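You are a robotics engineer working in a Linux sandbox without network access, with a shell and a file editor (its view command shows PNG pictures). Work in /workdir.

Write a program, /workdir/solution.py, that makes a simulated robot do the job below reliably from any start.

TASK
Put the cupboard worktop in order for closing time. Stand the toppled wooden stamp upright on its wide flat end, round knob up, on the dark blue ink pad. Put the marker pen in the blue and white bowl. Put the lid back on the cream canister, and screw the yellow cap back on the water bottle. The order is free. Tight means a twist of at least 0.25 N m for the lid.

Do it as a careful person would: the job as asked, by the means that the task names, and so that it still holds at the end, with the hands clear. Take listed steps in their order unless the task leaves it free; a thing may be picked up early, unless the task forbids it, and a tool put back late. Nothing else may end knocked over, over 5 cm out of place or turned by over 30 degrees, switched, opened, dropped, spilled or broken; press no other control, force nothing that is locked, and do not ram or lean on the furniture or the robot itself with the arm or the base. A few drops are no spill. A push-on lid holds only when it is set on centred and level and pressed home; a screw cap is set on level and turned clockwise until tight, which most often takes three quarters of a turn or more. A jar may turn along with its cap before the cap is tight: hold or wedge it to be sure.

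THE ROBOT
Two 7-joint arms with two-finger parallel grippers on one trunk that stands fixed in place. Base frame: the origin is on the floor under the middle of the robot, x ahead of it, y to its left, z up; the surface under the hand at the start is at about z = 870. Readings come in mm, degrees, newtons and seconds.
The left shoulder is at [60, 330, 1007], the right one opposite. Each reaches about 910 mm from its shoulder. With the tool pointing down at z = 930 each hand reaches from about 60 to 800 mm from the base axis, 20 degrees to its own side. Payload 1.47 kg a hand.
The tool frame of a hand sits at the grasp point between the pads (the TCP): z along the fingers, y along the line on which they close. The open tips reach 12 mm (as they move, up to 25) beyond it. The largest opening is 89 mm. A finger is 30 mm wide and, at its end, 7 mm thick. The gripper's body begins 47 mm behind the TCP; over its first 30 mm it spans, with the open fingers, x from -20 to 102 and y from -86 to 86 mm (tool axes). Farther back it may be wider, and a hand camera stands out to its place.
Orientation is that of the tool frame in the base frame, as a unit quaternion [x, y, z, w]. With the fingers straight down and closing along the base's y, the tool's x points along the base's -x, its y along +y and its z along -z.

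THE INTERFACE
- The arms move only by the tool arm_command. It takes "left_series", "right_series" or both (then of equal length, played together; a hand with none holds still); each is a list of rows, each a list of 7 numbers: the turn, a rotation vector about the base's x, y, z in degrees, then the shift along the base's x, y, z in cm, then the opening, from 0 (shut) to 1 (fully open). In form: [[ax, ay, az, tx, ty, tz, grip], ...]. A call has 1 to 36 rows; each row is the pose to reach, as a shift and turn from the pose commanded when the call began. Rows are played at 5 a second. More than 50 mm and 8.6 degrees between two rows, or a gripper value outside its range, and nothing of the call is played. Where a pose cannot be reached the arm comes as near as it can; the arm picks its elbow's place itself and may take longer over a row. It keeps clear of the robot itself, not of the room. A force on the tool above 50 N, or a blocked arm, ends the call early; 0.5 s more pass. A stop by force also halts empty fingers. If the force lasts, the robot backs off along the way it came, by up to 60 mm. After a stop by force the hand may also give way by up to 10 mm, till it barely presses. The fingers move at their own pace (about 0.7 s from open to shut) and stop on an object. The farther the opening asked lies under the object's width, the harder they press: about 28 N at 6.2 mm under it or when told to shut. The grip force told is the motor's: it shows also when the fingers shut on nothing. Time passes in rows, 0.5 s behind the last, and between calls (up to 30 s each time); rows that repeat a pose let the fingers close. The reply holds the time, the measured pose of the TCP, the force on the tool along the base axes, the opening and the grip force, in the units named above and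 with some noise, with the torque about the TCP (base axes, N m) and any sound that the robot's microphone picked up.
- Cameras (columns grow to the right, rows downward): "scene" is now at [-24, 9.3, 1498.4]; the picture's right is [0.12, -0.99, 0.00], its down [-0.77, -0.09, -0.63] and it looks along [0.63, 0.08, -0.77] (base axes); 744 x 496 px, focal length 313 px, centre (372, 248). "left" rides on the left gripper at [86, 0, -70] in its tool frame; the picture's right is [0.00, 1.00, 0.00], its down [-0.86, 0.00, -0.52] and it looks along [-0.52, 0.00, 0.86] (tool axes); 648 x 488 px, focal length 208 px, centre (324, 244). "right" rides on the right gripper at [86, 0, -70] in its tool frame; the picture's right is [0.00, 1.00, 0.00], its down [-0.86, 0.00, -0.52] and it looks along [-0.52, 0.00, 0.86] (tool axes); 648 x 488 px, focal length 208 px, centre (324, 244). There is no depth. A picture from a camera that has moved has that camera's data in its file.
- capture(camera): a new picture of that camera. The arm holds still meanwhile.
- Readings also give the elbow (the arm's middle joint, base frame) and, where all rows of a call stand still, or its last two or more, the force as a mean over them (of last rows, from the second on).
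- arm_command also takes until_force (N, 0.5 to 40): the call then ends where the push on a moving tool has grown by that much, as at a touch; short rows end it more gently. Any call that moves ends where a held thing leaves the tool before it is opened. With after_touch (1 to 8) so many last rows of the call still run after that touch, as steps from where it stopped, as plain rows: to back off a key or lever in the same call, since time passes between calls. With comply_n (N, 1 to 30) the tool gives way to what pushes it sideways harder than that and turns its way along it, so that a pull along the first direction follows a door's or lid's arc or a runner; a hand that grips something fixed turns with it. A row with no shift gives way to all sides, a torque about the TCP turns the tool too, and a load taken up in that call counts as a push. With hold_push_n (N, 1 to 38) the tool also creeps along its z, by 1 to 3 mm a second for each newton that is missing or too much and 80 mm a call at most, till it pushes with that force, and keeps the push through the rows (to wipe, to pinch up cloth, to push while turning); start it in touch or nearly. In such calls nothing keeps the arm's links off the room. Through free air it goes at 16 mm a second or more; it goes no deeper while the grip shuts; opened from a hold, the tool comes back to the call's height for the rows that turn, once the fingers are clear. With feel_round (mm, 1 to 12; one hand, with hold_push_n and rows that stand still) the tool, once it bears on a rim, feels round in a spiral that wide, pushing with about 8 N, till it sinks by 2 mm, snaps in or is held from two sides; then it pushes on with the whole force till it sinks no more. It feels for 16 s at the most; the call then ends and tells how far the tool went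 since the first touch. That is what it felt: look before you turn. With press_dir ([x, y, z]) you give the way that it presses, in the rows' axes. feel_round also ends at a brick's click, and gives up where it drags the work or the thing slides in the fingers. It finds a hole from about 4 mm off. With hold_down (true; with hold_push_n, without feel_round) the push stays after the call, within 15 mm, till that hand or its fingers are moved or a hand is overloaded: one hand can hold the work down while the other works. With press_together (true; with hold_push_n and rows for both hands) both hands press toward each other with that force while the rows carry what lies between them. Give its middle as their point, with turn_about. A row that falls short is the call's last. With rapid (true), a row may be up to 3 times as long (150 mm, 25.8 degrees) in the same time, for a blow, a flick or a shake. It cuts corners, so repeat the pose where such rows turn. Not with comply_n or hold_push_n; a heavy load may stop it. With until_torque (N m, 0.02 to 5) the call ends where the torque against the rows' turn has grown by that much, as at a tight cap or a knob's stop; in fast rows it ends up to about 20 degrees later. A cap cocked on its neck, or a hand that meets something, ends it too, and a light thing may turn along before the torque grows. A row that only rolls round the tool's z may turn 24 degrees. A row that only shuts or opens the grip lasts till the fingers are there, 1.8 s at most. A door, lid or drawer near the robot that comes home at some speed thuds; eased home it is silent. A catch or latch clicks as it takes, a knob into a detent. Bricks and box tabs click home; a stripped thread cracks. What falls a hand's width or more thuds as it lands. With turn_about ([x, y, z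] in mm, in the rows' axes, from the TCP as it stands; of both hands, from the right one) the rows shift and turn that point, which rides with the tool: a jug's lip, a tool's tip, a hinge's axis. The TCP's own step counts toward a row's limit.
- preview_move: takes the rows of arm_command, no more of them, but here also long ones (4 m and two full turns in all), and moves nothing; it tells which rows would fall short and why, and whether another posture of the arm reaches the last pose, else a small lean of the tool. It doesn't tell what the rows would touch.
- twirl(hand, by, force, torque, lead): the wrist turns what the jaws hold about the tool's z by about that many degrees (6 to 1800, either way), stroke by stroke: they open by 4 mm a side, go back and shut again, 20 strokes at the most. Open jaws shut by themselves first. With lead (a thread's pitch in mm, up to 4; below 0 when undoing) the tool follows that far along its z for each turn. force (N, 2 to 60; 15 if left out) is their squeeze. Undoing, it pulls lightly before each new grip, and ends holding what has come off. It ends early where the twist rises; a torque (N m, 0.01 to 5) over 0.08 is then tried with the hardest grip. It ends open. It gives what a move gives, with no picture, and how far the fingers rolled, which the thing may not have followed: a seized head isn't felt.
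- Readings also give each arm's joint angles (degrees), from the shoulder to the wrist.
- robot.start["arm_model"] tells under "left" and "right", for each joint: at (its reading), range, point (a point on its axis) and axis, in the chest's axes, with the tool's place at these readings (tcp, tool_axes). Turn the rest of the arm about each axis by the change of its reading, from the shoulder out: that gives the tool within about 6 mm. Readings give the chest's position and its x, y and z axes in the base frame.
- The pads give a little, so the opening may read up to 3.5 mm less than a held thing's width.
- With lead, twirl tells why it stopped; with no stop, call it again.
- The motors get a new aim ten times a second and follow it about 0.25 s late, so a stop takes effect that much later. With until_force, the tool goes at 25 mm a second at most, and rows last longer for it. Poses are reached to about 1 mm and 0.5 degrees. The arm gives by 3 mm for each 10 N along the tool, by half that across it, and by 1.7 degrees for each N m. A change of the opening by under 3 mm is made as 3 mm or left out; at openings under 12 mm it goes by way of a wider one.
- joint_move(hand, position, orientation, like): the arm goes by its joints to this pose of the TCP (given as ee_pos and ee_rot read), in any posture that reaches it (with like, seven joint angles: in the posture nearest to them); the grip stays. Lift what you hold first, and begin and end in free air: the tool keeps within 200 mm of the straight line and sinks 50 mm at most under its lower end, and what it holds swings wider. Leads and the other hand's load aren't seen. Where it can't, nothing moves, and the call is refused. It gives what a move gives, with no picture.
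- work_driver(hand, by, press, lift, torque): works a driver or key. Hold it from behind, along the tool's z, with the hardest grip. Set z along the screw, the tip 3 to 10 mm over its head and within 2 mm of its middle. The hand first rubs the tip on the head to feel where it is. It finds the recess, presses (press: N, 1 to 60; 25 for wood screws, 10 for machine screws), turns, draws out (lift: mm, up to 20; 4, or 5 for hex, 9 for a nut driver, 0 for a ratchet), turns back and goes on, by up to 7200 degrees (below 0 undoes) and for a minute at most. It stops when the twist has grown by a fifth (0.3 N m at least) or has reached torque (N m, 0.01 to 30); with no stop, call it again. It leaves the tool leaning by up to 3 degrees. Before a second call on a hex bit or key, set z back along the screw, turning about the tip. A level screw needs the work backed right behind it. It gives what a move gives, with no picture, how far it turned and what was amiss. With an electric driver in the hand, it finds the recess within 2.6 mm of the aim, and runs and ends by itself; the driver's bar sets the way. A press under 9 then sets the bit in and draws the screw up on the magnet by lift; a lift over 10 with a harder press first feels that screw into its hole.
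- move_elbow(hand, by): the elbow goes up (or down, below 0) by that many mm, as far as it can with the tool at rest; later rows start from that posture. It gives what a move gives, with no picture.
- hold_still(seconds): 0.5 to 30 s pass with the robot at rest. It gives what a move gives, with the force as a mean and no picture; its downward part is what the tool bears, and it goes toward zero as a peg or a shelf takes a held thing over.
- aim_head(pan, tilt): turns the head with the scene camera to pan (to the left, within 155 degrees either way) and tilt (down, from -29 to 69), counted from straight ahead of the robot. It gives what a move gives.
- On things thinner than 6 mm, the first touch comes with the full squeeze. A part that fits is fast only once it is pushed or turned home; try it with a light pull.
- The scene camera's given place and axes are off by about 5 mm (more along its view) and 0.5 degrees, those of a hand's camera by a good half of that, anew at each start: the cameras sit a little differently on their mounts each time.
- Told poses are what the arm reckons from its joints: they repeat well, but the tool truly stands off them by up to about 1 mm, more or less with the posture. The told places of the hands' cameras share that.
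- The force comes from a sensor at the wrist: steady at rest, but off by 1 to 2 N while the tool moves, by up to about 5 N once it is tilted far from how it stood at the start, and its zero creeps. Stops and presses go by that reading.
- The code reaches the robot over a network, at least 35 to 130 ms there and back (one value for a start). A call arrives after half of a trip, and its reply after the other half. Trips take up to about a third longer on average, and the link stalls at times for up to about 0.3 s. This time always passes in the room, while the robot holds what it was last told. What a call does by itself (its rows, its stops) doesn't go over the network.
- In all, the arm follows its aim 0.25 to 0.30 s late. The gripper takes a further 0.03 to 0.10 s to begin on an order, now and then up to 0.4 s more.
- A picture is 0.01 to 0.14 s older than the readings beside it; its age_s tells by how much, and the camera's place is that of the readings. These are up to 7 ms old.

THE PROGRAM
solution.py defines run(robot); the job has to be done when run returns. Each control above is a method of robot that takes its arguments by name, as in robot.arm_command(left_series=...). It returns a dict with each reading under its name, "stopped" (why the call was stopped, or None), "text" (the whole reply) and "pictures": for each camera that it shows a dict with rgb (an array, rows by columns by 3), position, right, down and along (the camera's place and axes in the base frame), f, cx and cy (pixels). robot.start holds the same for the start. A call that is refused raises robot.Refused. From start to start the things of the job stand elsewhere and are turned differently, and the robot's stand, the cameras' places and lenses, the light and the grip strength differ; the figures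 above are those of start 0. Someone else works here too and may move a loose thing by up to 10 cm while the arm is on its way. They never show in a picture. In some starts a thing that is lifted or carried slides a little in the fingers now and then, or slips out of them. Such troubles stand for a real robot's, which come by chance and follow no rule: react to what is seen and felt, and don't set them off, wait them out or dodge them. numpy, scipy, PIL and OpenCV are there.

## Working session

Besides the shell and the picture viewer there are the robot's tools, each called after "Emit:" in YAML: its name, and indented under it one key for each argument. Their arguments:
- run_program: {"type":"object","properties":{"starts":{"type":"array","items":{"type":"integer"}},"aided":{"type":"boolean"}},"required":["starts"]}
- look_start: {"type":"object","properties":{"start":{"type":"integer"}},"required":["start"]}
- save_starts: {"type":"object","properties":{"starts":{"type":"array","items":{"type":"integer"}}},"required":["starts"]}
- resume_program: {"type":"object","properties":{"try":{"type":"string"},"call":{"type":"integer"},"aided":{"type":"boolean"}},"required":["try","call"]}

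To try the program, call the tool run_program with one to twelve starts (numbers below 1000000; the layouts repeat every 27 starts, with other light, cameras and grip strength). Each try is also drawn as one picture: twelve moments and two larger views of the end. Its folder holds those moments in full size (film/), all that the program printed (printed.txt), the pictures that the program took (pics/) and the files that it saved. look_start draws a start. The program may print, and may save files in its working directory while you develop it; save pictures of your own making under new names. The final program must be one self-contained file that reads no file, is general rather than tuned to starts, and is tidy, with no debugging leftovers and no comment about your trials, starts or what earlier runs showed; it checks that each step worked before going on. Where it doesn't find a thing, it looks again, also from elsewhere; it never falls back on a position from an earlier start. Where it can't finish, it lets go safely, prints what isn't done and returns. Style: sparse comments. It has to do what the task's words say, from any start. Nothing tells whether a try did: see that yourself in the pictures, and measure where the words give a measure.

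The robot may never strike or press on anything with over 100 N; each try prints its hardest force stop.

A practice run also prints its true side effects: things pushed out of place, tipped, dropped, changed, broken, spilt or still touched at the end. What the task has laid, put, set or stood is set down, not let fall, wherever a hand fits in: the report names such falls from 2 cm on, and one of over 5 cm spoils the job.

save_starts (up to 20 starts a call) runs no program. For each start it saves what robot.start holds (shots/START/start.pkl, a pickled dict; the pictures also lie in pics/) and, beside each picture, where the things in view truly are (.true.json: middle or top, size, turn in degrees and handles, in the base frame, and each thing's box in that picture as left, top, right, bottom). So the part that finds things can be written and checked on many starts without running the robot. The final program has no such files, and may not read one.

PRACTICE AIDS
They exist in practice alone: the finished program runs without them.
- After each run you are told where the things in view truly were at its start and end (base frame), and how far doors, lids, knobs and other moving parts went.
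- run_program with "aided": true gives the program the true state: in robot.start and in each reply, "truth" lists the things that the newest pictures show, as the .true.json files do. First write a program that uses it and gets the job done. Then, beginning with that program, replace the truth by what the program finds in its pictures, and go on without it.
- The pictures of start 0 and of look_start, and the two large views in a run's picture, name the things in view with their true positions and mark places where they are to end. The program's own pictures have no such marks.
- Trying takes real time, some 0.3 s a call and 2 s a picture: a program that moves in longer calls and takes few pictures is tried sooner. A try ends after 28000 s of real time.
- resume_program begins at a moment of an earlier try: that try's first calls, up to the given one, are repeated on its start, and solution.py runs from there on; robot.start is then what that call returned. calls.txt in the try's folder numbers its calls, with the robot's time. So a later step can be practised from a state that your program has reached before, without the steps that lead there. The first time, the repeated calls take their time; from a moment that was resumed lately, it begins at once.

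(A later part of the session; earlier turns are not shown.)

```bash
cd /workdir && sed -n 1,480p solution.py
```

```text
"""Tidy the worktop: cap on the bottle, lid on the canister, pen in the bowl, stamp on the pad.

Lengths are in mm and angles in degrees, in the base frame unless named otherwise.
"""
from collections import namedtuple
from copy import copy
from functools import partial
from itertools import combinations_with_replacement, product

import cv2
import numpy as np
from scipy.optimize import least_squares
from scipy.spatial.transform import Rotation

HANDS = ("left", "right")
OTHER = {"left": "right", "right": "left"}
SIDE = {"left": 1.0, "right": -1.0}
TOP = 870.0
SPAN = 88.9
EX, EY, EZ = np.eye(3)
DOWN = np.diag([-1.0, 1.0, -1.0])
CAMERA = (86.0, 0.0, -70.0)


class Trouble(Exception):
    """A step did not work as it should."""


class NoWay(Trouble):
    """A thing cannot be brought to its place from where it lies."""


# ---------------------------------------------------------------- geometry

def spin(vector):
    return Rotation.from_rotvec(vector, degrees=True).as_matrix()


def turn_between(a, b):
    return Rotation.from_matrix(b @ np.swapaxes(a, -1, -2)).as_rotvec(degrees=True)


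def heading(angle):
    return np.array([np.cos(np.radians(angle)), np.sin(np.radians(angle)), 0.0])


def bearing(vector):
    return np.degrees(np.arctan2(vector[1], vector[0]))


def wrap(angle):
    return (angle + 180.0) % 360.0 - 180.0


def ramp(x, low, high):
    return np.clip((x - low) / (high - low), 0.0, 1.0)


def apart(a, b):
    return float(np.hypot(a[0] - b[0], a[1] - b[1]))


def at_height(p, z):
    return np.array([p[0], p[1], z], float)


class Pose(namedtuple("Pose", "p R")):
    def __call__(self, points):
        return np.asarray(points, float) @ self.R.T + self.p

    def __matmul__(self, other):
        return Pose(self(other.p), self.R @ other.R)

    def inverse(self):
        return Pose(-self.p @ self.R, self.R.T)

    def shifted(self, by):
        return Pose(self.p + by, self.R)

    def upright(self, z):
        return Pose(at_height(self.p, z), spin(EZ * bearing(self.R[:, 0])))

    def near(self, other, distance, angle):
        return np.linalg.norm(self.p - other.p) < distance and np.linalg.norm(turn_between(self.R, other.R)) < angle

    @property
    def lean(self):
        return np.degrees(np.arccos(np.clip(self.R[2, 2], -1.0, 1.0)))


def backed(pose, by):
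    return pose.shifted(-by * pose.R[:, 2])


def tip_depth(opening):
    """How far the fingertips reach beyond the TCP at this opening."""
    return np.sqrt(55.0 ** 2 - (opening / 2 - 9.0) ** 2) - 30.0


def lathe(profile, n=48):
    angles = np.arange(n) * 360.0 / n
    return np.array([heading(a) * r + EZ * z for r, z in profile for a in angles])


def lattice(xs, ys, zs):
    return np.array(list(product(xs, ys, zs)), float)


def outward(points):
    flat = points * [1, 1, 0]
    return flat / np.linalg.norm(flat, axis=1, keepdims=True)


# ---------------------------------------------------------------- the things

# A cue is a set of points that show a colour (or lack it, with sign -1); an outline is a convex
# part whose edge is looked for. A rest is a way in which the thing can lie on a flat top.
Cue = namedtuple("Cue", "colour points sign normals", defaults=(1, None))
Outline = namedtuple("Outline", "colour points")
Kind = namedtuple("Kind", "cues outlines symmetry rests solids")

STANDING = Pose(np.zeros(3), np.eye(3))
CAP_R, CAP_H, CAP_GRASP = 15.6, 12.8, 27.1
BOTTLE_R, BOTTLE_WAIST, BOTTLE_H, RING_H, CAP_SEAT = 32.0, 60.0, 213.0, 199.4, 203.0
CANISTER_R, CANISTER_H = 53.0, 135.0
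LID_R, LID_H, LID_CROWN, LID_SEAT = 56.0, 44.0, 25.0, 122.0
PAD_H = 13.0
PEN_R, PEN_HALF = 9.0, 67.5
BOWL_R, BOWL_H = 75.0, 68.0
BOWL_INSIDE = np.array([(0, 11), (28, 12), (42, 20), (55, 32), (65, 47), (72, 68)], float)
KNOB = np.array([0.0, 0.0, 61.0])
HOMES = {"cap": "bottle", "lid": "canister", "pen": "bowl", "stamp": "pad"}
WANTED = {"cap": "tight on the bottle", "lid": "on the canister", "pen": "in the bowl", "stamp": "standing on the pad"}


def disc(radius, z):
    return np.vstack([lathe([(radius, z)], 14), lathe([(radius / 2, z)], 6)])


def wall(colour, profile, sink=0.0):
    points = lathe(profile, 20)
    return Cue(colour, points, 1, outward(points) - EZ * sink)


def faces(colour, parts):
    return Cue(colour, np.vstack([points for _, points in parts]), 1,
               np.vstack([np.tile(normal, (len(points), 1)) for normal, points in parts]))


def label(angles, heights):
    """Points on the oval body of the spray bottle."""
    return np.array([heading(a) * [55, 29, 0] + EZ * z for a in angles for z in heights])


def along_x(points):
    return points[:, [2, 0, 1]]


KINDS = {
    "cap": Kind(
        [Cue("yellow", disc(11, 12)), Cue("yellow", lathe([(25, 7)], 16), -1)],
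        [Outline("yellow", lathe([(CAP_R, 0), (CAP_R, 11.6), (14.8, CAP_H)]))],
        0, [STANDING], [("post", CAP_R, 0, CAP_H)]),
    "bottle": Kind(
        [wall("trace", [(15, RING_H)], -0.3), Cue("warm", lathe([(29, RING_H)], 16), -1),
         Cue("water", lathe([(12, 112), (12, 126), (10, 140)], 5)),
         Cue("warm", lathe([(14, 70), (14, 105)], 5), -1)],
        [Outline("gold", lathe([(15.7, RING_H - 2.1), (15.7, RING_H + 2.1)]))],
        0, [STANDING], [("post", BOTTLE_R, 0, 150), ("post", 25, 150, 175), ("post", 17, 175, 218)]),
    "canister": Kind(
        [Cue("inside", disc(44, CANISTER_H)), Cue("inside", lathe([(61, CANISTER_H)], 20), -1)],
        [Outline("inside", lathe([(51.3, CANISTER_H - 1.2)]))],
        0, [STANDING], [("post", CANISTER_R, 0, CANISTER_H)]),
    "lid": Kind(
        [Cue("cream", lathe([(46, 20), (34, 22)], 12)), Cue("wood", disc(5, 39))],
        [Outline("cream", lathe([(54.9, -0.5), (55, 14.5), (53.3, 18), (49.3, 20.6)])),
         Outline("wood", lathe([(8.6, 34.6), (11.1, 38.6), (8.6, 42.6)], 24))],
        0, [STANDING], [("post", LID_R, 0, LID_CROWN), ("post", 11, LID_CROWN, LID_H)]),
    "pad": Kind(
        [Cue("navy", lattice((-43, -22, 0, 22, 43), (-28, -10, 10, 28), [PAD_H])),
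         Cue("navy", np.vstack([lattice((-40, -20, 0, 20, 40), (-44, 44), [8]),
                                lattice((-59, 59), (-26, -9, 9, 26), [8])]), -1)],
        [Outline("navy", lattice((-49.1, 49.1), (-34, 34), (1.5, 10)))],
        180, [STANDING], [("box", (-50, -35, 0), (50, 35, PAD_H))]),
    "bowl": Kind(
        [wall("blue", [(68, 48), (73, 60)], 0.6), Cue("ivory", disc(55, BOWL_H)),
         Cue("ivory", lathe([(88, BOWL_H)], 20), -1)],
        [Outline("ivory", lathe([(73, BOWL_H - 0.5)]))],
        0, [STANDING], [("shell", BOWL_INSIDE)]),
    "pen": Kind(
        [Cue("dark", lattice((23, 33, 43, 53, 62), (-4, 4), [0])),
         Cue("light", lattice((-54, -42, -30, -18, -6, 8), (-3, 3), [2])),
         Cue("dark", np.vstack([lattice((25, 42, 60), (-19, 19), [0]), [[80, 0, 0]]]), -1),
         Cue("light", lattice((-50, -25, 0), (-16, 16), [0]), -1)],
        [Outline("black", along_x(lathe([(9, 19), (9, 66)], 12))),
         Outline("black", along_x(lathe([(8.2, -67), (8.2, -59)], 12)))],
        360, [Pose(EZ * PEN_R, np.eye(3))], [("box", (-PEN_HALF, -9, -9), (PEN_HALF, 9, 9))]),
    "stamp": Kind(
        [Cue("wood", np.vstack([lattice((-9, 0, 9), [0], (52, 60)), lattice([0], [0], (26, 35, 44, 72))])),
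         faces("grain", [(EZ, lattice((-26, -17, 17, 26), (-9, 9), [18]))]
               + [(s * EX, lattice([s * 31], (-8, 8), (7, 14))) for s in (-1, 1)]
               + [(s * EY, lattice((-28, -14, 14, 28), [s * 16], [16.5])) for s in (-1, 1)]),
         Cue("wood", np.vstack([lattice((-24, 24), [0], (48, 62, 76)), lattice((-12, 12), [0], [90]),
                                lattice((-40, 40), [0], (5, 15))]), -1)],
        [Outline("wood", lattice((-30.8, 30.8), (-15.5, 15.5), (14.6, 17.6))),
         Outline("wood", lathe([(7.3, 37), (14.7, 57), (15.3, 63), (13.6, 69), (7.8, 74.5), (1, 77)], 16))],
        360, [Pose(EZ * 16, spin(EX * 90)), STANDING, Pose(EZ * 31, spin(EY * 104))],
        [("box", (-31, -16, 0), (31, 16, 18)), ("box", (-15, -15, 18), (15, 15, 78))]),
    "foot": Kind([], [], 0, [], [("box", (-31, -16, 0), (31, 16, 18))]),
    "spray": Kind(
        [Cue("leafy", lattice((-7, 7), [0], (214, 224))),
         Cue("leafy", np.array([(-38, 0, 212), (-39, 0, 224), (-47, 0, 260), (0, 0, 219)])),
         faces("leafy", [(heading(a), label([a], (16, 38, 60, 88))) for a in (-130, -110, -90, -70, -50)]),
         Cue("green", np.vstack([label((-115, -90, -65), (112, -10)), lattice((-64, 64), [0], (30, 70))]), -1)],
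        [Outline("green", lathe([(16.5, 210), (16.5, 229)], 16)),
         Outline("green", lattice((-55, -40), (-8, 8), (252, 269))),
         *(Outline("green", label((a, a + 29), (8, 98))) for a in (-148, -119, -90, -61))],
        360, [STANDING],
        [("box", (-57, -20, 0), (57, 20, 130)), ("box", (-42, -31, 0), (42, 31, 130)),
         ("box", (-44, -25, 130), (44, 25, 200)), ("box", (-60, -20, 200), (60, 20, 273))]),
    "roll": Kind(
        [Cue("wrapper", lattice((-80, -55, -28, 0, 28, 55, 80), (-14, 0, 14), [28])),
         faces("green", [(np.array([0, y, z - 26]) / 26, lattice((-60, -30, 0, 30, 60), [y], [z]))
                         for y, z in ((13, 48), (20, 42), (25, 33))]),
         Cue("green", lattice((-60, -30, 0, 30, 60), (0, -10), [51]), -1),
         Cue("wrapper", np.vstack([lattice((-60, 0, 60), (-44, 44), [28]), lattice((-110, 110), [0], [28])]), -1)],
        [Outline("wrapper", np.vstack([along_x(lathe([(25.5, -73), (25.5, 73)], 16)) + EZ * 26.5,
                                       lattice((-94, 94), (-25, 25), [26])]))],
        360, [STANDING], [("box", (-84, -27, 0), (84, 27, 55)), ("box", (-97, -27, 0), (97, 27, 36))]),
    "fingers": Kind(
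        [], [Outline("black", np.vstack([lattice((-15.4, 14), [side * 44.95], (11.8, -18)),
                                         lattice([14], [side * 52.7], (11.8, 2))])) for side in (-1, 1)], 0, [], []),
}


def over_pad(points, pad):
    return np.all(np.abs(pad.inverse()(points)[:, :2]) < (52, 37), 1)


def propped(stamp, pad):
    """The pose of a stamp on its side, with those of its three ends raised that lie over the pad."""
    ends = stamp([(-26, 0, 9), (26, 0, 9), KNOB])
    rise = TOP + 16 + PAD_H * over_pad(ends, pad) - ends[:, 2]
    ahead, aside, up = np.linalg.solve(np.c_[(ends - stamp.p)[:, :2], np.ones(3)], rise)
    return Pose(stamp.p + EZ * up, spin(np.degrees([aside, -ahead, 0])) @ stamp.R)


# ---------------------------------------------------------------- vision

def colour_layers(rgb):
    """Soft masks of the colours that matter, balanced on the grey top and walls."""
    image = cv2.GaussianBlur(np.asarray(rgb, np.float32), (0, 0), 0.7)
    grey = image[::4, ::4].reshape(-1, 3) + 1.0
    grey = grey[(grey.mean(1) > 45) & (grey.mean(1) < 220)]
    tint = np.log(grey / grey.mean(1, keepdims=True))
    cast = np.median(tint, 0)
    for width in (0.06, 0.03, 0.02):
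        near = np.abs(tint - cast).max(1) < width
        cast = np.median(tint[near], 0) if near.any() else cast
    image = image / (np.exp(cast) * np.median(grey.mean(1))).astype(np.float32)
    log = np.log(image + 0.06)
    red, blue, shine = log[..., 0] - log[..., 1], log[..., 2] - log[..., 1], image.mean(2)
    small = cv2.resize(np.clip(shine * 100, 0, 255).astype(np.uint8), None, fx=0.25, fy=0.25)
    around = cv2.resize(cv2.medianBlur(small, 21), shine.shape[::-1]).astype(np.float32) / 100
    contrast = shine / (around + 0.01)
    plain = ramp(np.hypot(red, blue), 0.22, 0.12)
    green = ramp(red, -0.15, -0.35) * ramp(blue, -0.1, -0.3)
    dark = ramp(contrast, 0.7, 0.42) * plain
    hue = ramp(red, -0.08, 0.0) * ramp(-blue - 2.0 * red, -0.03, 0.05)
    yellow = ramp(blue, -0.11, -0.42) * hue
    wood = ramp(red, 0.04, 0.11) * ramp(red - blue, 0.09, 0.22) * ramp(2.6 * red + blue, 0.0, 0.08)
    return {
        "yellow": yellow,
        "gold": ramp(blue, -0.02, -0.24) * hue,
        "trace": cv2.blur(cv2.dilate(yellow, np.ones((3, 3))), (3, 3)),
        "warm": ramp(blue, -0.16, -0.3),
        "water": 0.15 + 0.85 * ramp(blue - red, 0.02, 0.09) * ramp(blue, 0.3, 0.2) * ramp(blue, -0.06, -0.02),
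        "leafy": cv2.dilate(green, np.ones((5, 5))),
        "wood": wood,
        "grain": 0.15 + 0.85 * cv2.dilate(wood, np.ones((3, 3))),
        "navy": ramp(blue, 0.13, 0.3) * ramp(red, -0.4, -0.25),
        "blue": ramp(blue, 0.15, 0.35) * ramp(red, -0.12, -0.32),
        "cream": ramp(blue, -0.04, -0.095) * ramp(blue, -0.27, -0.19) * ramp(shine, 0.3, 0.45),
        "ivory": ramp(cv2.GaussianBlur(blue, (0, 0), 0.8), -0.012, -0.052) * ramp(blue, -0.27, -0.19),
        "inside": np.maximum(ramp(blue, -0.15, -0.26) * ramp(red, 0.04, 0.1) * ramp(shine, 0.95, 0.7),
                             ramp(shine, 0.25, 0.15)),
        "light": ramp(contrast, 0.95, 1.25) * plain,
        "wrapper": np.maximum(green, dark),
        "green": green,
        "dark": dark,
        "black": 2.0 - 2.0 * np.minimum(shine, 1.5),
    }


def sample(image, uv, border=0.0):
    flat = np.nan_to_num(uv.reshape(-1, 2), nan=-9.0).clip(-9, 9999).astype(np.float32) - 0.5
    count = len(flat)
    grid = np.resize(flat, (-(-count // 1000), 1000, 2))
    values = cv2.remap(image, grid, None, cv2.INTER_LINEAR, borderValue=border)
    return values.ravel()[:count].reshape(uv.shape[:-1])


class View:
    """A picture with its camera; `mount` corrects the camera's told place (shift, turn)."""

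    def __init__(self, camera, picture, mount):
        self.camera, self.mount, self.focal = camera, mount, picture["f"]
        self.centre = np.array([picture["cx"], picture["cy"]])
        axes = np.array([picture["right"], picture["down"], picture["along"]], float).T
        self.told = Pose(np.array(picture["position"], float), Rotation.from_matrix(axes).as_matrix())
        self.layers = colour_layers(picture["rgb"])
        self.free = np.ones(picture["rgb"].shape[:2], np.float32)

    def hiding(self, parts):
        """The same view, but for what these convex sets of points cover."""
        hidden = np.zeros(self.free.shape, np.uint8)
        for part in parts:
            uv = self.pixels(part)
            uv = uv[np.isfinite(uv[:, 0])].clip(-3000, 3000)
            if len(uv) > 2:
                cv2.fillConvexPoly(hidden, cv2.convexHull(uv.astype(np.int32)), 1)
        view = copy(self)
        view.free = self.free * (1 - cv2.dilate(hidden, np.ones((9, 9), np.uint8)))
        return view

    def eye(self, mount=None):
        mount = self.mount if mount is None else mount
        return self.told @ Pose(mount[:3], spin(mount[3:]))

    def pixels(self, points, mount=None):
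        eye = self.eye(mount)
        local = (points - eye.p) @ eye.R
        depth = np.where(local[..., 2:] > 5, local[..., 2:], np.nan)
        return self.centre + self.focal * local[..., :2] / depth


def support(cues, places, turns, views):
    """How well each view bears out each pose, from 0 to 1; NaN where it does not show the place."""
    table = np.ones((len(views), len(places)))
    for cue in cues:
        points = places[:, None] + cue.points @ np.swapaxes(turns, 1, 2)
        for row, view in zip(table, views):
            uv = view.pixels(points)
            wanted = np.ones(points.shape[:2])
            if cue.normals is not None:
                ray = view.eye().p - points
                facing = np.sum(ray * (cue.normals @ np.swapaxes(turns, 1, 2)), 2)
                wanted = (facing > 0.1 * np.linalg.norm(ray, axis=2)) * 1.0
            weight = wanted * sample(view.free, uv)
            share = np.sum(weight * sample(view.layers[cue.colour], uv), 1) / (weight.sum(1) + 1e-6)
            share = share if cue.sign > 0 else (1.0 - share) ** 2
            row *= np.where(weight.sum(1) > 0.5 * wanted.sum(1), share, np.where(wanted.any(1), np.nan, 0.35))
    return table


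def agreement(table):
    """The views' joint support, the best counting most as glare or other things may spoil some; and their weight."""
    ranked = -np.sort(-np.sqrt(table), 0)
    weights = 0.62 ** np.arange(len(table))[:, None] * np.isfinite(ranked)
    return np.nansum(ranked * weights, 0) / (0.5 + 0.5 * np.maximum(weights.sum(0), 1)), weights.sum(0)


def score(name, pose, views):
    value, seen = agreement(support(KINDS[name].cues, pose.p[None], pose.R[None], views))
    return float(value[0] * (0.5 + 0.5 / max(seen[0], 1))), bool(seen[0])


def search(name, views, area, floor, room):
    """For each of its rests, the best pose of a thing at height `floor` in the free room of area (x0, x1, y0, y1)."""
    kind = KINDS[name]
    step = 4.0 if kind.symmetry == 0 else 7.0
    grid = lattice(np.arange(area[0], area[1], step), np.arange(area[2], area[3], step), [floor])
    yaws = np.arange(0, max(kind.symmetry, 1), 15.0)
    found = []
    for rest in kind.rests:
        first = kind.cues[0]
        anchor = rest(first.points.mean(0))
        spots = grid + EZ * anchor[2]
        if kind.symmetry == 0:
            hint = support([first._replace(points=first.points[::2], normals=None)],
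                           grid + rest.p, rest.R[None], views)
        else:
            blot = Cue(first.colour, lathe([(5, 0)], 5))
            hint = support([blot], spots, np.eye(3)[None], views)
        hint = agreement(hint)[0]
        order = np.argsort(-hint)[:6000 if kind.symmetry == 0 else 1500]
        spots = spots[order[hint[order] > 0.15]]
        spots = spots[room.gap(spots * [1, 1, 0] + EZ * (floor + 6), 0) > 2]
        if not len(spots):
            continue

        def rate(spots, yaws):
            turns = spin(yaws[:, None] * EZ)
            places = spots + turns @ (rest.p - anchor)
            return agreement(support(kind.cues, places, turns @ rest.R, views))[0], places, turns @ rest.R

        tried, angles = np.repeat(spots, len(yaws), 0), np.tile(yaws, len(spots))
        values, peaks = rate(tried, angles)[0], []
        for _ in range(4):
            best = np.argmax(values)
            spot, yaw = tried[best], angles[best]
            for size in (3.0, 1.5):
                steps = lattice(*[np.arange(-2, 3) * size] * 2, np.arange(-2, 3) * size * 1.5 * bool(kind.symmetry))
                fine, places, turns = rate(spot + steps * [1, 1, 0], yaw + steps[:, 2])
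                k = np.argmax(fine)
                spot, yaw = spot + steps[k] * [1, 1, 0], yaw + steps[k, 2]
            peaks.append((fine[k], Pose(places[k], turns[k])))
            values[np.linalg.norm(tried - tried[best], axis=1) < 20] = -1
        found.append(max(peaks, key=lambda peak: peak[0])[1])
    return found


def edges(name, outline, pose, view, reach):
    """Model points on the outline, their image normals, where the picture has that edge, and how many were sought."""
    uv = view.pixels(pose(outline.points))
    if not np.isfinite(uv).all():
        return None
    ring = cv2.convexHull(uv.astype(np.float32), returnPoints=False).ravel()
    ring = np.append(ring, ring[0])
    run = np.r_[0, np.cumsum(np.linalg.norm(np.diff(uv[ring], axis=0), axis=1))]
    count = int(np.clip(run[-1] / 3, 8, 60))
    marks = (np.arange(count) + 0.5) * run[-1] / count
    side = np.searchsorted(run, marks) - 1
    part = ((marks - run[side]) / np.diff(run)[side])[:, None]
    points = outline.points[ring[side]] * (1 - part) + outline.points[ring[side + 1]] * part
    tangent = uv[ring[side + 1]] - uv[ring[side]]
    normal = tangent[:, ::-1] * [1, -1] / np.linalg.norm(tangent, axis=1, keepdims=True)
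    spot = view.pixels(pose(points))
    normal *= np.sign(np.sum(normal * (spot - uv.mean(0)), 1, keepdims=True))
    sought = sample(view.free, spot) > 0.99
    for other in KINDS[name].outlines:
        if other is not outline and other.colour == outline.colour:
            hull = cv2.convexHull(np.nan_to_num(view.pixels(pose(other.points))).astype(np.float32))
            sought &= [cv2.pointPolygonTest(hull, tuple(p), True) < -2 for p in spot]
    reach = np.clip(reach * view.focal / np.linalg.norm(pose.p - view.told.p), 2.0, 25.0)
    offsets = np.arange(-reach - 1.5, reach + 1.6, 0.25)
    line = spot[:, None] + offsets[:, None] * normal[:, None]
    profile, clear = sample(view.layers[outline.colour], line), sample(view.free, line)
    drop = (profile[:, :-12] - profile[:, 12:]) * (np.minimum(clear[:, :-12], clear[:, 12:]) > 0.99)
    middle = offsets[6:-6]
    best = np.argmax(drop * (1 - 0.4 * (middle / reach) ** 2), 1)
    rows = np.arange(count)
    slope = np.maximum(-np.diff(profile, axis=1), 0)[rows[:, None], best[:, None] + np.arange(12)]
    offset = offsets[best] + 0.25 * (slope @ (np.arange(12) + 0.5)) / (slope.sum(1) + 1e-9)
    good = sought & (drop[rows, best] > 0.4)
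    level = np.sum(normal * spot, 1) + offset
    return points[good], normal[good], level[good], sought.sum()


def fit(poses, views, slack=(40, 40, 0, 0, 0, 30), frame=None, cameras=(), reaches=(8, 4, 2)):
    """Fits the things' outlines to the edges seen, and with them the mounts of the named cameras.

    slack says how far each part of a pose (shift, turn) may be off, about the thing's origin or in `frame`.
    Returns the poses and, for each, the share of its outline that was found in place.
    """
    names = list(poses)
    # The last unknown of each thing is by how many pixels blur makes it look fatter.
    slack = np.r_[slack, 0.9]
    free = [np.flatnonzero(slack * [1, 1, 1, 1, 1, bool(KINDS[n].symmetry), 1]) for n in names]
    cuts = np.cumsum([len(f) for f in free] + [6] * len(cameras))
    mounts = [next(v.mount for v in views if v.camera == c) for c in cameras]
    spread = np.concatenate([slack[f] for f in free] + [[3, 3, 3, 0.4, 0.4, 0.4]] * len(cameras))
    x = np.concatenate([np.zeros(len(f)) for f in free] + mounts)

    def unpack(x):
        pieces, moved, fat = np.split(x, cuts[:-1]), {}, {}
        for name, index, piece in zip(names, free, pieces):
            change = np.zeros(7)
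            change[index] = piece
            pivot = frame or STANDING.shifted(poses[name].p)
            moved[name] = pivot @ Pose(change[:3], spin(change[3:6])) @ pivot.inverse() @ poses[name]
            fat[name] = change[6]
        return moved, fat, dict(zip(cameras, pieces[len(names):]))

    def misses(x):
        moved, fat, mount = unpack(x)
        return [np.sum(normal * view.pixels(moved[name](points), mount.get(view.camera)), 1) + fat[name] - level
                for name, view, (points, normal, level, _) in seen]

    def cost(x):
```

```bash
cd /workdir && sed -n 480,920p solution.py
```

```text
    def cost(x):
        miss = np.nan_to_num(np.concatenate(misses(x)))
        return np.r_[0.5 * miss / np.sqrt(1 + np.abs(miss) / soft), x / spread]

    for reach in reaches:
        moved, soft = unpack(x)[0], reach / 8
        seen = [(n, v, edges(n, o, moved[n], v, reach)) for n in names for v in views for o in KINDS[n].outlines]
        seen = [item for item in seen if item[2] is not None]
        if not seen:
            return poses, dict.fromkeys(names, 0.0)
        x = least_squares(cost, x, x_scale=np.minimum(spread, 3), max_nfev=12).x
        for mount, new in zip(mounts, unpack(x)[2].values()):
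            mount[:] = new
    hits, total = dict.fromkeys(names, 0), dict.fromkeys(names, 1)
    for (name, _, found), miss in zip(seen, misses(x)):
        hits[name] += np.sum(np.abs(miss) < 1.2)
        total[name] += found[3]
    return unpack(x)[0], {n: hits[n] / total[n] for n in names}


# ---------------------------------------------------------------- the robot's body

def gripper_parts(opening):
    """Convex parts of a gripper in its tool frame, as its own camera sees them."""
    half, tip = opening / 2, tip_depth(opening)
    parts = [lattice((-30, 27), (-52, 52), (-48, -66))]
    for s in (-1, 1):
        pad = lattice((-15, 15), (s * half, s * (half + 8)), [tip])
        heel = lattice((-15, 15), (s * half, s * (half + 16)), [tip - 40])
        joint = lattice((-15, 15), (s * (half + 2), s * (half + 40)), [tip - 58])
        root = lattice((-15, 15), (s * 10, s * (half / 2 + 66)), [-80])
        parts += [np.vstack(pair) for pair in ((pad, heel), (heel, joint), (joint, root))]
    return parts


def finger_corners(opening):
    half = opening / 2
    return lattice((-15, 15), (-half - 7, -half, half, half + 7), [tip_depth(opening)])


def gripper_balls(opening):
    """Balls (x, y, z, radius) in the tool frame that cover a gripper; the fingertips come first."""
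    half, tip = opening / 2, tip_depth(opening)
    rows = [(x, s * (half + 3.5), tip - 5, 5) for s in (-1, 1) for x in (-10, 0, 10)]
    for s in (-1, 1):
        rows += [(-7, s * (half + 6), tip - 19, 9), (7, s * (half + 6), tip - 19, 9),
                 (0, s * (half + 9), tip - 38, 16), (0, s * (half + 26), tip - 60, 16),
                 (0, s * (half / 2 + 48), -76, 17), (0, s * 25, -72, 26), (0, s * 17, -106, 38)]
    rows += [(*CAMERA, 24), (62, 0, -100, 18), (0, 0, -150, 43), (0, 0, -195, 46), (0, 0, -242, 48)]
    return np.array(rows, float)


def solid_distance(solid, points):
    if solid[0] == "box":
        return np.linalg.norm(np.maximum(np.maximum(solid[1] - points, points - solid[2]), 0), axis=-1)
    out, up = np.hypot(points[..., 0], points[..., 1]), points[..., 2]
    if solid[0] == "post":
        return np.hypot(np.maximum(out - solid[1], 0), np.maximum(np.maximum(solid[2] - up, up - solid[3]), 0))
    gaps = []
    for (r0, z0), (r1, z1) in zip(solid[1][:-1], solid[1][1:]):
        t = np.clip(((out - r0) * (r1 - r0) + (up - z0) * (z1 - z0)) / ((r1 - r0) ** 2 + (z1 - z0) ** 2), 0, 1)
        gaps.append(np.hypot(out - r0 - t * (r1 - r0), up - z0 - t * (z1 - z0)))
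    return np.min(gaps, 0)


def cover(name):
    """Balls that cover a thing while it is carried."""
    if name == "lid":
        return np.c_[lathe([(40, 14)], 8), np.full(8, 19.0)]
    if name == "pen":
        return np.c_[lattice(np.linspace(-59, 59, 8), [0], [0]), np.full(8, 10.0)]
    if name == "stamp":
        return np.array([(-17, 0, 12, 19), (17, 0, 12, 19), (0, 0, 61, 16)], float)
    return np.array([(0, 0, 10, CAP_R)])


class Room:
    """What an arm has to keep clear of."""

    def __init__(self, things, wall=np.inf, balls=np.zeros((0, 4))):
        self.things, self.wall, self.balls = things, wall, balls

    def gap(self, points, radii, skip=()):
        gap = np.minimum(self.wall - points[..., 0], 740 - np.abs(points[..., 1]))
        gap = np.minimum(gap, np.hypot(points[..., 0] + 70, points[..., 1]) - 90)
        for name, pose in self.things.items():
            near = np.linalg.norm(points - pose.p, axis=-1) < 400
            if name not in skip and near.any():
                local = pose.inverse()(points[near])
                gap[near] = np.min([gap[near]] + [solid_distance(s, local) for s in KINDS[name].solids], 0)
        flat, centres = points.reshape(-1, 3), self.balls[:, :3]
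        squares = (flat ** 2).sum(1)[:, None] + (centres ** 2).sum(1) - 2 * flat @ centres.T
        others = (np.sqrt(np.maximum(squares, 0)) - self.balls[:, 3]).min(1, initial=999).reshape(gap.shape)
        return np.minimum(gap, others - 8) - radii


class Arm:
    """Kinematics of one arm, for many postures at once."""

    def __init__(self, model, chest):
        self.home, self.limits = np.array(model["at"]), np.array(model["range"])
        self.points = chest(model["point"])
        self.axes = np.array(model["axis"]) @ chest.R.T
        self.axes /= np.linalg.norm(self.axes, axis=1, keepdims=True)
        self.tool = Pose(chest(model["tcp"]),
                         Rotation.from_matrix(chest.R @ np.array(model["tool_axes"]).T).as_matrix())
        self.cross = np.array([np.cross(axis, np.eye(3)).T for axis in self.axes])

    def chain(self, q):
        angles = np.radians(q - self.home)[..., None, None]
        turns = np.eye(3) + np.sin(angles) * self.cross + (1 - np.cos(angles)) * (self.cross @ self.cross)
        R, shift, points, axes = np.eye(3), np.zeros((len(q), 3)), [], []
        for i in range(7):
            points.append(R @ self.points[i] + shift)
            R = R @ turns[:, i]
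            axes.append(R @ self.axes[i])
            shift = points[-1] - R @ self.points[i]
        return R @ self.tool.p + shift, R @ self.tool.R, np.stack(points, 1), np.stack(axes, 1)

    def step(self, q, p, R, damping=4.0):
        """The smallest change of the joints toward a pose, as the controller makes it."""
        tcp, now, points, axes = self.chain(q)
        jacobian = np.concatenate([np.cross(axes, tcp[:, None] - points), 200 * axes], 2)
        error = np.c_[p - tcp, 200 * np.radians(turn_between(now, R))]
        square = np.swapaxes(jacobian, 1, 2) @ jacobian + damping * np.eye(6)
        return np.degrees(jacobian @ np.linalg.solve(square, error[..., None]))[..., 0], np.linalg.norm(error, axis=1)

    def postures(self, p, R, rng):
        """A posture for each pose, from scattered elbow-up guesses."""
        ahead = bearing((p - self.points[0]).T) * np.sign(self.axes[0, 2])
        q = rng.uniform([-40, -30, -45, 70, -150, 10, -170], [40, 30, 45, 150, 150, 110, 170], (len(p), 7))
        q[:, 0] += ahead
        for i in range(36):
            change = self.step(q, p, R, 2000.0 if i < 20 else 4.0)[0]
            q += change * np.minimum(1, 25 / (np.abs(change).max(1, keepdims=True) + 1e-9))
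            q[:, 4::2] = wrap(q[:, 4::2])
            q[:, :4] = np.clip(q[:, :4], self.limits[:4, 0], self.limits[:4, 1])
        return q

    def reach(self, p, R):
        """How far from the shoulder the wrist has to be at the least."""
        away = p - 247 * R[..., 2] - self.points[0]
        along = np.sum(away * R[..., 2], -1)
        return np.hypot(along, np.sqrt(np.maximum(np.sum(away ** 2, -1) - along ** 2, 0)) - 76)

    @staticmethod
    def links(points, axes):
        """Centres and radii of balls that cover the arm from its shoulder to its wrist."""
        shoulder, elbow, wrist = points[:, 1], points[:, 3], points[:, 4]
        line = axes[:, 4] * np.sum((wrist - elbow) * axes[:, 4], 1, keepdims=True)
        centres = [shoulder + (elbow - shoulder) * t for t in (0.0, 0.35, 0.7, 1.0)]
        centres += [wrist - line * t for t in (0.82, 0.62, 0.42, 0.22)]
        centres += [wrist + axes[:, 5] * d for d in (-30, 30)]
        return np.stack(centres, 1), np.array([80, 75, 72, 72, 56, 52, 52, 54, 48, 48], float)

    def balls(self, q, opening):
        tcp, R, points, axes = self.chain(np.array([q], float))
        centres, radii = self.links(points, axes)
        hand = gripper_balls(opening)
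        base = [(*(self.points[0] - EZ * d), 66) for d in (80, 160)]
        return np.vstack([np.c_[centres[0], radii], np.c_[Pose(tcp[0], R[0])(hand[:, :3]), hand[:, 3]], base])


# ---------------------------------------------------------------- planning

# A route is a list of tool poses, of which the first is approached from above. A task offers routes
# by (cost, key); its fingers stand at `opening`, or at `width` on the thing, and may come at what `touch`
# names. A plan's `lead` lists the poses up to the route; given a `posture`, the third is reached by the joints.
Load = namedtuple("Load", "name grasp width source", defaults=(None,))
Task = namedtuple("Task", "options route opening width touch load", defaults=(SPAN, SPAN, (), None))
Plan = namedtuple("Plan", "cost hand key lead posture final")
HIGH = TOP + 345.0


def without(task, key):
    return task._replace(options=[option for option in task.options if option[1] != key])


def stack(routes):
    return np.array([[w.p for w in r] for r in routes]), np.array([[w.R for w in r] for r in routes])


def subdivide(places, turns, size=30.0):
    """The poses along straight legs, each with the number of its leg, for many routes of equal length."""
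    yield 0, places[:, 0], turns[:, 0]
    for i in range(places.shape[1] - 1):
        shift, turn = places[:, i + 1] - places[:, i], turn_between(turns[:, i], turns[:, i + 1])
        count = int(np.ceil(max(np.linalg.norm(shift, axis=1).max() / size,
                                np.linalg.norm(turn, axis=1).max() * 2.5 / size)))
        for t in np.arange(1, count + 1) / max(count, 1):
            yield i, places[:, i] + shift * t, spin(turn * t) @ turns[:, i]


def hand_gap(room, task, p, R):
    """The room that is left round the gripper and its load; fingertips may come nearer."""
    def placed(points):
        return p[:, None] + points[:, :3] @ np.swapaxes(R, 1, 2)
    balls = gripper_balls(task.opening)
    points = placed(balls)
    gap = np.minimum(room.gap(points, balls[:, 3], task.touch), points[..., 2] - balls[:, 3] - TOP + 3)
    gap[:, :6] += 3
    gap = gap.min(1)
    if gap.min() < 20:
        corners = placed(np.vstack([finger_corners(task.opening), finger_corners(task.width)]))
        gap = np.minimum(gap, room.gap(corners, 0, task.touch).min(1) + 1)
    if task.load:
        balls = cover(task.load.name)
        points = placed(task.load.grasp(balls[:, :3]))
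        gap = np.minimum(gap, room.gap(points, balls[:, 3], (*task.touch, "bowl")).min(1) + 3)
    return gap


def body_gap(arm, room, task, q):
    tcp, R, points, axes = arm.chain(q)
    centres, radii = arm.links(points, axes)
    links = np.minimum(room.gap(centres[:, 3:], radii[3:]), centres[:, 3:, 2] - radii[3:] - TOP - 10).min(1)
    hand = tcp[:, None] + np.array([(0, 0, -20), (0, 0, -110), CAMERA, (0, 0, -210)]) @ np.swapaxes(R, 1, 2)
    own = np.concatenate([centres[:, :3], centres[:, :1] - EZ * 110], 1)
    folded = np.linalg.norm(np.concatenate([hand, centres[:, -2:]], 1)[:, :, None] - own[:, None], axis=3)
    return np.minimum(np.minimum(links - 6, folded.min((1, 2)) - 138), hand_gap(room, task, tcp, R))


def tightness(gap):
    return np.where(gap < 2, np.inf, 60 * np.exp(-np.maximum(gap, 0) / 7))


def rehearse(arm, room, task, q, routes, leaving=None):
    """Follows routes from postures q: the cost of each (infinite if it fails) and its last posture.

    Given `leaving`, the fingers keep that opening for two legs, and the start may be a tight place.
    """
    places, turns = stack(routes)
    # A leg of about half a turn might be taken either way round.
    half_turn = (np.sum(turns[:, 1:] * turns[:, :-1], (2, 3)) < -0.96).any(1)
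    cost, worst, ease = np.where(half_turn, np.inf, 0.0), np.full(len(q), 99.0), np.full(len(q), 99.0)
    alive, q = np.arange(len(q)), q.copy()
    for count, (leg, p, R) in enumerate(subdivide(places, turns)):
        moved = 0
        for _ in range(3):
            change, error = arm.step(q[alive], p[alive], R[alive])
            q[alive] += change
            moved = moved + change
        early = leaving is not None and leg < 2
        gap = body_gap(arm, room, task._replace(opening=leaving, width=leaving) if early else task, q[alive])
        margin = np.minimum(q[alive] - arm.limits[:, 0], arm.limits[:, 1] - q[alive]).min(1)
        if count == 0:
            first_gap, first_margin = gap.min(), margin.min()
        if leaving is not None and count < 3:
            gap, margin = gap + max(0, 12 - first_gap), margin + max(0, 8 - first_margin)
        worst[alive], ease[alive] = np.minimum(worst[alive], gap), np.minimum(ease[alive], margin)
        cost[alive] += (0.006 * np.abs(moved).sum(1) + 0.02 * np.maximum(np.abs(moved).max(1) - 14, 0) ** 2
                        + 1.5 * np.exp(-np.maximum(gap, 0) / 12))
        failed = (gap < 2) | (margin < 3) | (error > 1.0)
        cost[alive[failed]] = np.inf
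        alive = alive[~failed]
        if not len(alive):
            break
    twisted = 0.05 * np.abs(q[:, 2]) + 0.15 * np.maximum(np.abs(q[:, 1]) - 50, 0)
    return cost + tightness(worst) + 25 * np.exp(-np.maximum(ease, 0) / 9) + twisted, q


def swing_cost(arm, room, task, start, goals):
    """The cost of going to each posture by the joints."""
    path = start + np.linspace(0, 1, 16)[:, None, None] * (goals - start)
    gap = body_gap(arm, room, task, path.reshape(-1, 7)).reshape(16, -1).min(0)
    tcp = arm.chain(path.reshape(-1, 7))[0].reshape(16, -1, 3)
    stray = np.linalg.norm(tcp - np.linspace(tcp[0], tcp[-1], 16), axis=2).max(0)
    sink = np.minimum(tcp[0, :, 2], tcp[-1, :, 2]) - tcp[..., 2].min(0)
    cost = tightness(gap - 8) + 0.012 * np.abs(goals - start).sum(1)
    return np.where((stray < 170) & (sink < 40), cost, np.inf)


def extremes(arm, room, task, routes):
    """The least room for the hand and the longest reach on each route."""
    gap, reach = np.full(len(routes), 99.0), np.zeros(len(routes))
    for _, p, R in subdivide(*stack(routes), size=20.0):
        gap, reach = np.minimum(gap, hand_gap(room, task, p, R)), np.maximum(reach, arm.reach(p, R))
    return gap, reach


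def shortlist(arm, room, task):
    """The options whose routes are in reach and leave room for the hand, the best first."""
    routes = [task.route(key) for _, key in task.options]
    if not routes:
        return []
    cost = np.array([c for c, _ in task.options], float)
    gap, reach = extremes(arm, room, task, routes)
    rank = cost + tightness(gap) + np.where(reach > 642, np.inf, 0.25 * np.maximum(reach - 590, 0))
    return [(rank[i], cost[i], task.options[i][1], routes[i]) for i in np.argsort(rank) if np.isfinite(rank[i])]


def aloft(arm, pose, z):
    """A pose lifted to height z, and drawn in toward the shoulder as far as the reach demands."""
    spots = at_height(pose.p, max(z, pose.p[2])) - np.arange(0, 300, 10)[:, None] * heading(
        bearing(pose.p - arm.points[0]))
    return Pose(spots[np.argmax(arm.reach(spots, pose.R) <= max(610, arm.reach(*pose)))], pose.R)


def way_up(arm, room, task, q, opening):
    """The best way from posture q up into free air: its three poses, its cost and its last posture."""
    here = Pose(*(part[0] for part in arm.chain(q[None])[:2]))
    exits = [(0, here), (8, aloft(arm, here, here.p[2] + 70)), (8, backed(here, 60)), (12, backed(here, 130))]
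    tries = list(product(exits, (0, 100, 200)))
    ways = [[here, out, aloft(arm, out, HIGH - less)] for (_, out), less in tries]
    costs, finals = rehearse(arm, room, task, np.tile(q, (len(ways), 1)), ways, opening)
    k = np.argmin(costs + [extra + less / 2 for (extra, _), less in tries])
    return ways[k], costs[k], finals[k]


def plan(hand, arm, room, task, q=None, opening=SPAN):
    """The best way from posture q to one of a task's routes, or None; without q, the best route."""
    rng = np.random.default_rng(0)
    listed, best = shortlist(arm, room, task), None
    if q is not None:
        (here, out, raised), rise, risen = way_up(arm, room, task, q, opening)
    for first in range(0, min(len(listed), 240), 24):
        batch = listed[first:first + 24]
        if best and batch[0][0] > best.cost - 15:
            break
        tries = [item for item in batch for _ in range(10)]
        ways = [way for *_, route in batch for way in [[aloft(arm, route[0], HIGH), *route]] * 10]
        places, turns = stack(ways)
        postures = arm.postures(places[:, 0], turns[:, 0], rng)
        costs, finals = rehearse(arm, room, task, postures, ways)
        costs += [item[1] for item in tries]
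        fine = np.isfinite(costs)
        if q is not None and fine.any():
            costs[fine] += swing_cost(arm, room, task, risen, postures[fine])
            costs += rise / 3 + (40 if task.load else 4)
        k = np.argmin(costs)
        lead = None if q is None else [out, raised, *ways[k][:2]]
        plans = [Plan(costs[k], hand, tries[k][2], lead, postures[k], finals[k])]
        if q is not None:
            tries, ways = list(product(batch, (0, 60, 130, 210, 300))), []
            for (*_, route), lift in tries:
                level = max(here.p[2], route[0].p[2])
                level = max(level, min(level + lift, HIGH + 40))
                ways.append([here, out, aloft(arm, out, level), aloft(arm, route[0], level), *route])
            costs, finals = rehearse(arm, room, task, np.tile(q, (len(ways), 1)), ways, opening)
            costs += [item[1] + lift * (0.02 if task.load else 0.005) for item, lift in tries]
            k = np.argmin(costs)
            plans.append(Plan(costs[k], hand, tries[k][0][2], ways[k][1:5], None, finals[k]))
        best = cheapest(plans + [best])
    return best


def cheapest(plans):
    return min((p for p in plans if p and np.isfinite(p.cost)), key=lambda p: p.cost, default=None)


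# ---------------------------------------------------------------- routes for the steps

ROUND = range(0, 360, 15)


def pointing_down(yaw):
    return spin(EZ * yaw) @ DOWN


def pinch(point, R, openings, floor):
    """The tool pose that gets the pads as far round `point` as the floor allows, and how far that is."""
    corners = np.vstack([finger_corners(w) for w in openings]) @ R.T
    tip = tip_depth(openings[-1])
    room = point[2] - floor + (corners[:, 2] - tip * R[2, 2]).min()
    side = np.sign(R[2, 0])
    steps = lattice(np.arange(0, 12.1, 0.5), [0], np.arange(-9, 13.1, 0.5))
    spots = steps * [-side, 0, -1] + [0, 0, tip]
    fits = (spots @ R[2] - tip * R[2, 2]) <= room
    bite = np.where(fits, np.minimum(15 - steps[:, 0], steps[:, 2]) - 0.05 * steps[:, 0], -99)
    return Pose(point - R @ spots[np.argmax(bite)], R), bite.max()


def parking(hand):
    def route(yaw):
        return [Pose(np.array([420, 420 * SIDE[hand], TOP + 400]),
                     spin(EZ * (yaw - 90 * SIDE[hand])) @ spin(EY * -22) @ DOWN)]
    return Task([(abs(yaw) / 5, yaw) for yaw in (0, -15, 15)], route)


def drawing_back(hand, R, load):
    """Takes a hand out of the way without tipping it."""
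    def route(key):
        x, y, yaw = key
        return [Pose(np.array([x, y * SIDE[hand], TOP + 370]), spin(EZ * yaw) @ R)]
    keys = product((460, 400, 520), (370, 310, 430), (0, -30, 30, -60, 60))
    options = [(np.hypot(k[0] - 460, k[1] - 370) / 12 + abs(k[2]) / 10, k) for k in keys]
    return carrying(load, options, route, 0) if load else Task(options, route)


def looking_down(spot):
    def route(key):
        yaw, height = key
        R = pointing_down(yaw)
        return [Pose(at_height(spot, HIGH + height) - 30 * R[:, 0], R)]
    return Task([(k[1] / 10, k) for k in product(ROUND[::2], (10, 60))], route)


def carrying(load, options, route, slack, touch=()):
    """A task with a load, at the end of which the fingers open by `slack`."""
    return Task(options, route, load.width + slack, load.width, touch, load)


def taking_from_above(at, name, height, width, opening):
    """Fingers straight down round a cap or a knob, their tips `height` over the thing's foot."""
    def route(yaw):
        grasp = Pose(at[name].p + EZ * (height + tip_depth(width)), pointing_down(yaw))
        return [grasp.shifted(EZ * 65), grasp]
    return Task([(0, yaw) for yaw in ROUND], route, opening, width, (name,))


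def taking_cap(at):
    return taking_from_above(at, "cap", CAP_GRASP - tip_depth(2 * CAP_R), 2 * CAP_R, 54)


def tipping_cap(at):
    """Takes the cap between the pads' corners and tips it by nearly a quarter turn."""
    def route(key):
        def pose(turn, height):
            R = spin(EZ * key[0]) @ spin(EY * (key[1] - turn)) @ DOWN
            return Pose(at["cap"].p + EZ * height - R @ (-11, 0, tip_depth(2 * CAP_R) - 2), R)
        return [pose(0, 75), pose(0, CAP_H / 2), pose(0, 21), pose(42, 22), pose(85, 18.5)]
    return Task([(key[1] - 52, key) for key in product(ROUND, (52, 58, 64))], route, 46, 2 * CAP_R, ("cap",))


def taking_lid(at):
    return taking_from_above(at, "lid", LID_CROWN + 3, 20.5, 46)


def hop(shift):
    """The steps of a shift along the top, lifted on the way by as much as its z says."""
    return shift * EZ, shift, shift * [1, 1, 0]


def holding_bottle(at, way, shift):
    """Level fingers that come down on both sides of the bottle."""
    def route(key):
        turn, height = key
        hold = Pose(at["bottle"].p + EZ * height, np.c_[EZ, heading(way + turn - 90), heading(way + turn)])
        over = backed(hold, 10).shifted(EZ * (238 - height))
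        return [over, hold.shifted(EZ * 55), hold, *(hold.shifted(step) for step in hop(shift))]
    return Task([(abs(k[0]) / 7 + abs(k[1] - 112) / 3, k) for k in product((0, -7, 7), (112, 104, 118))],
```

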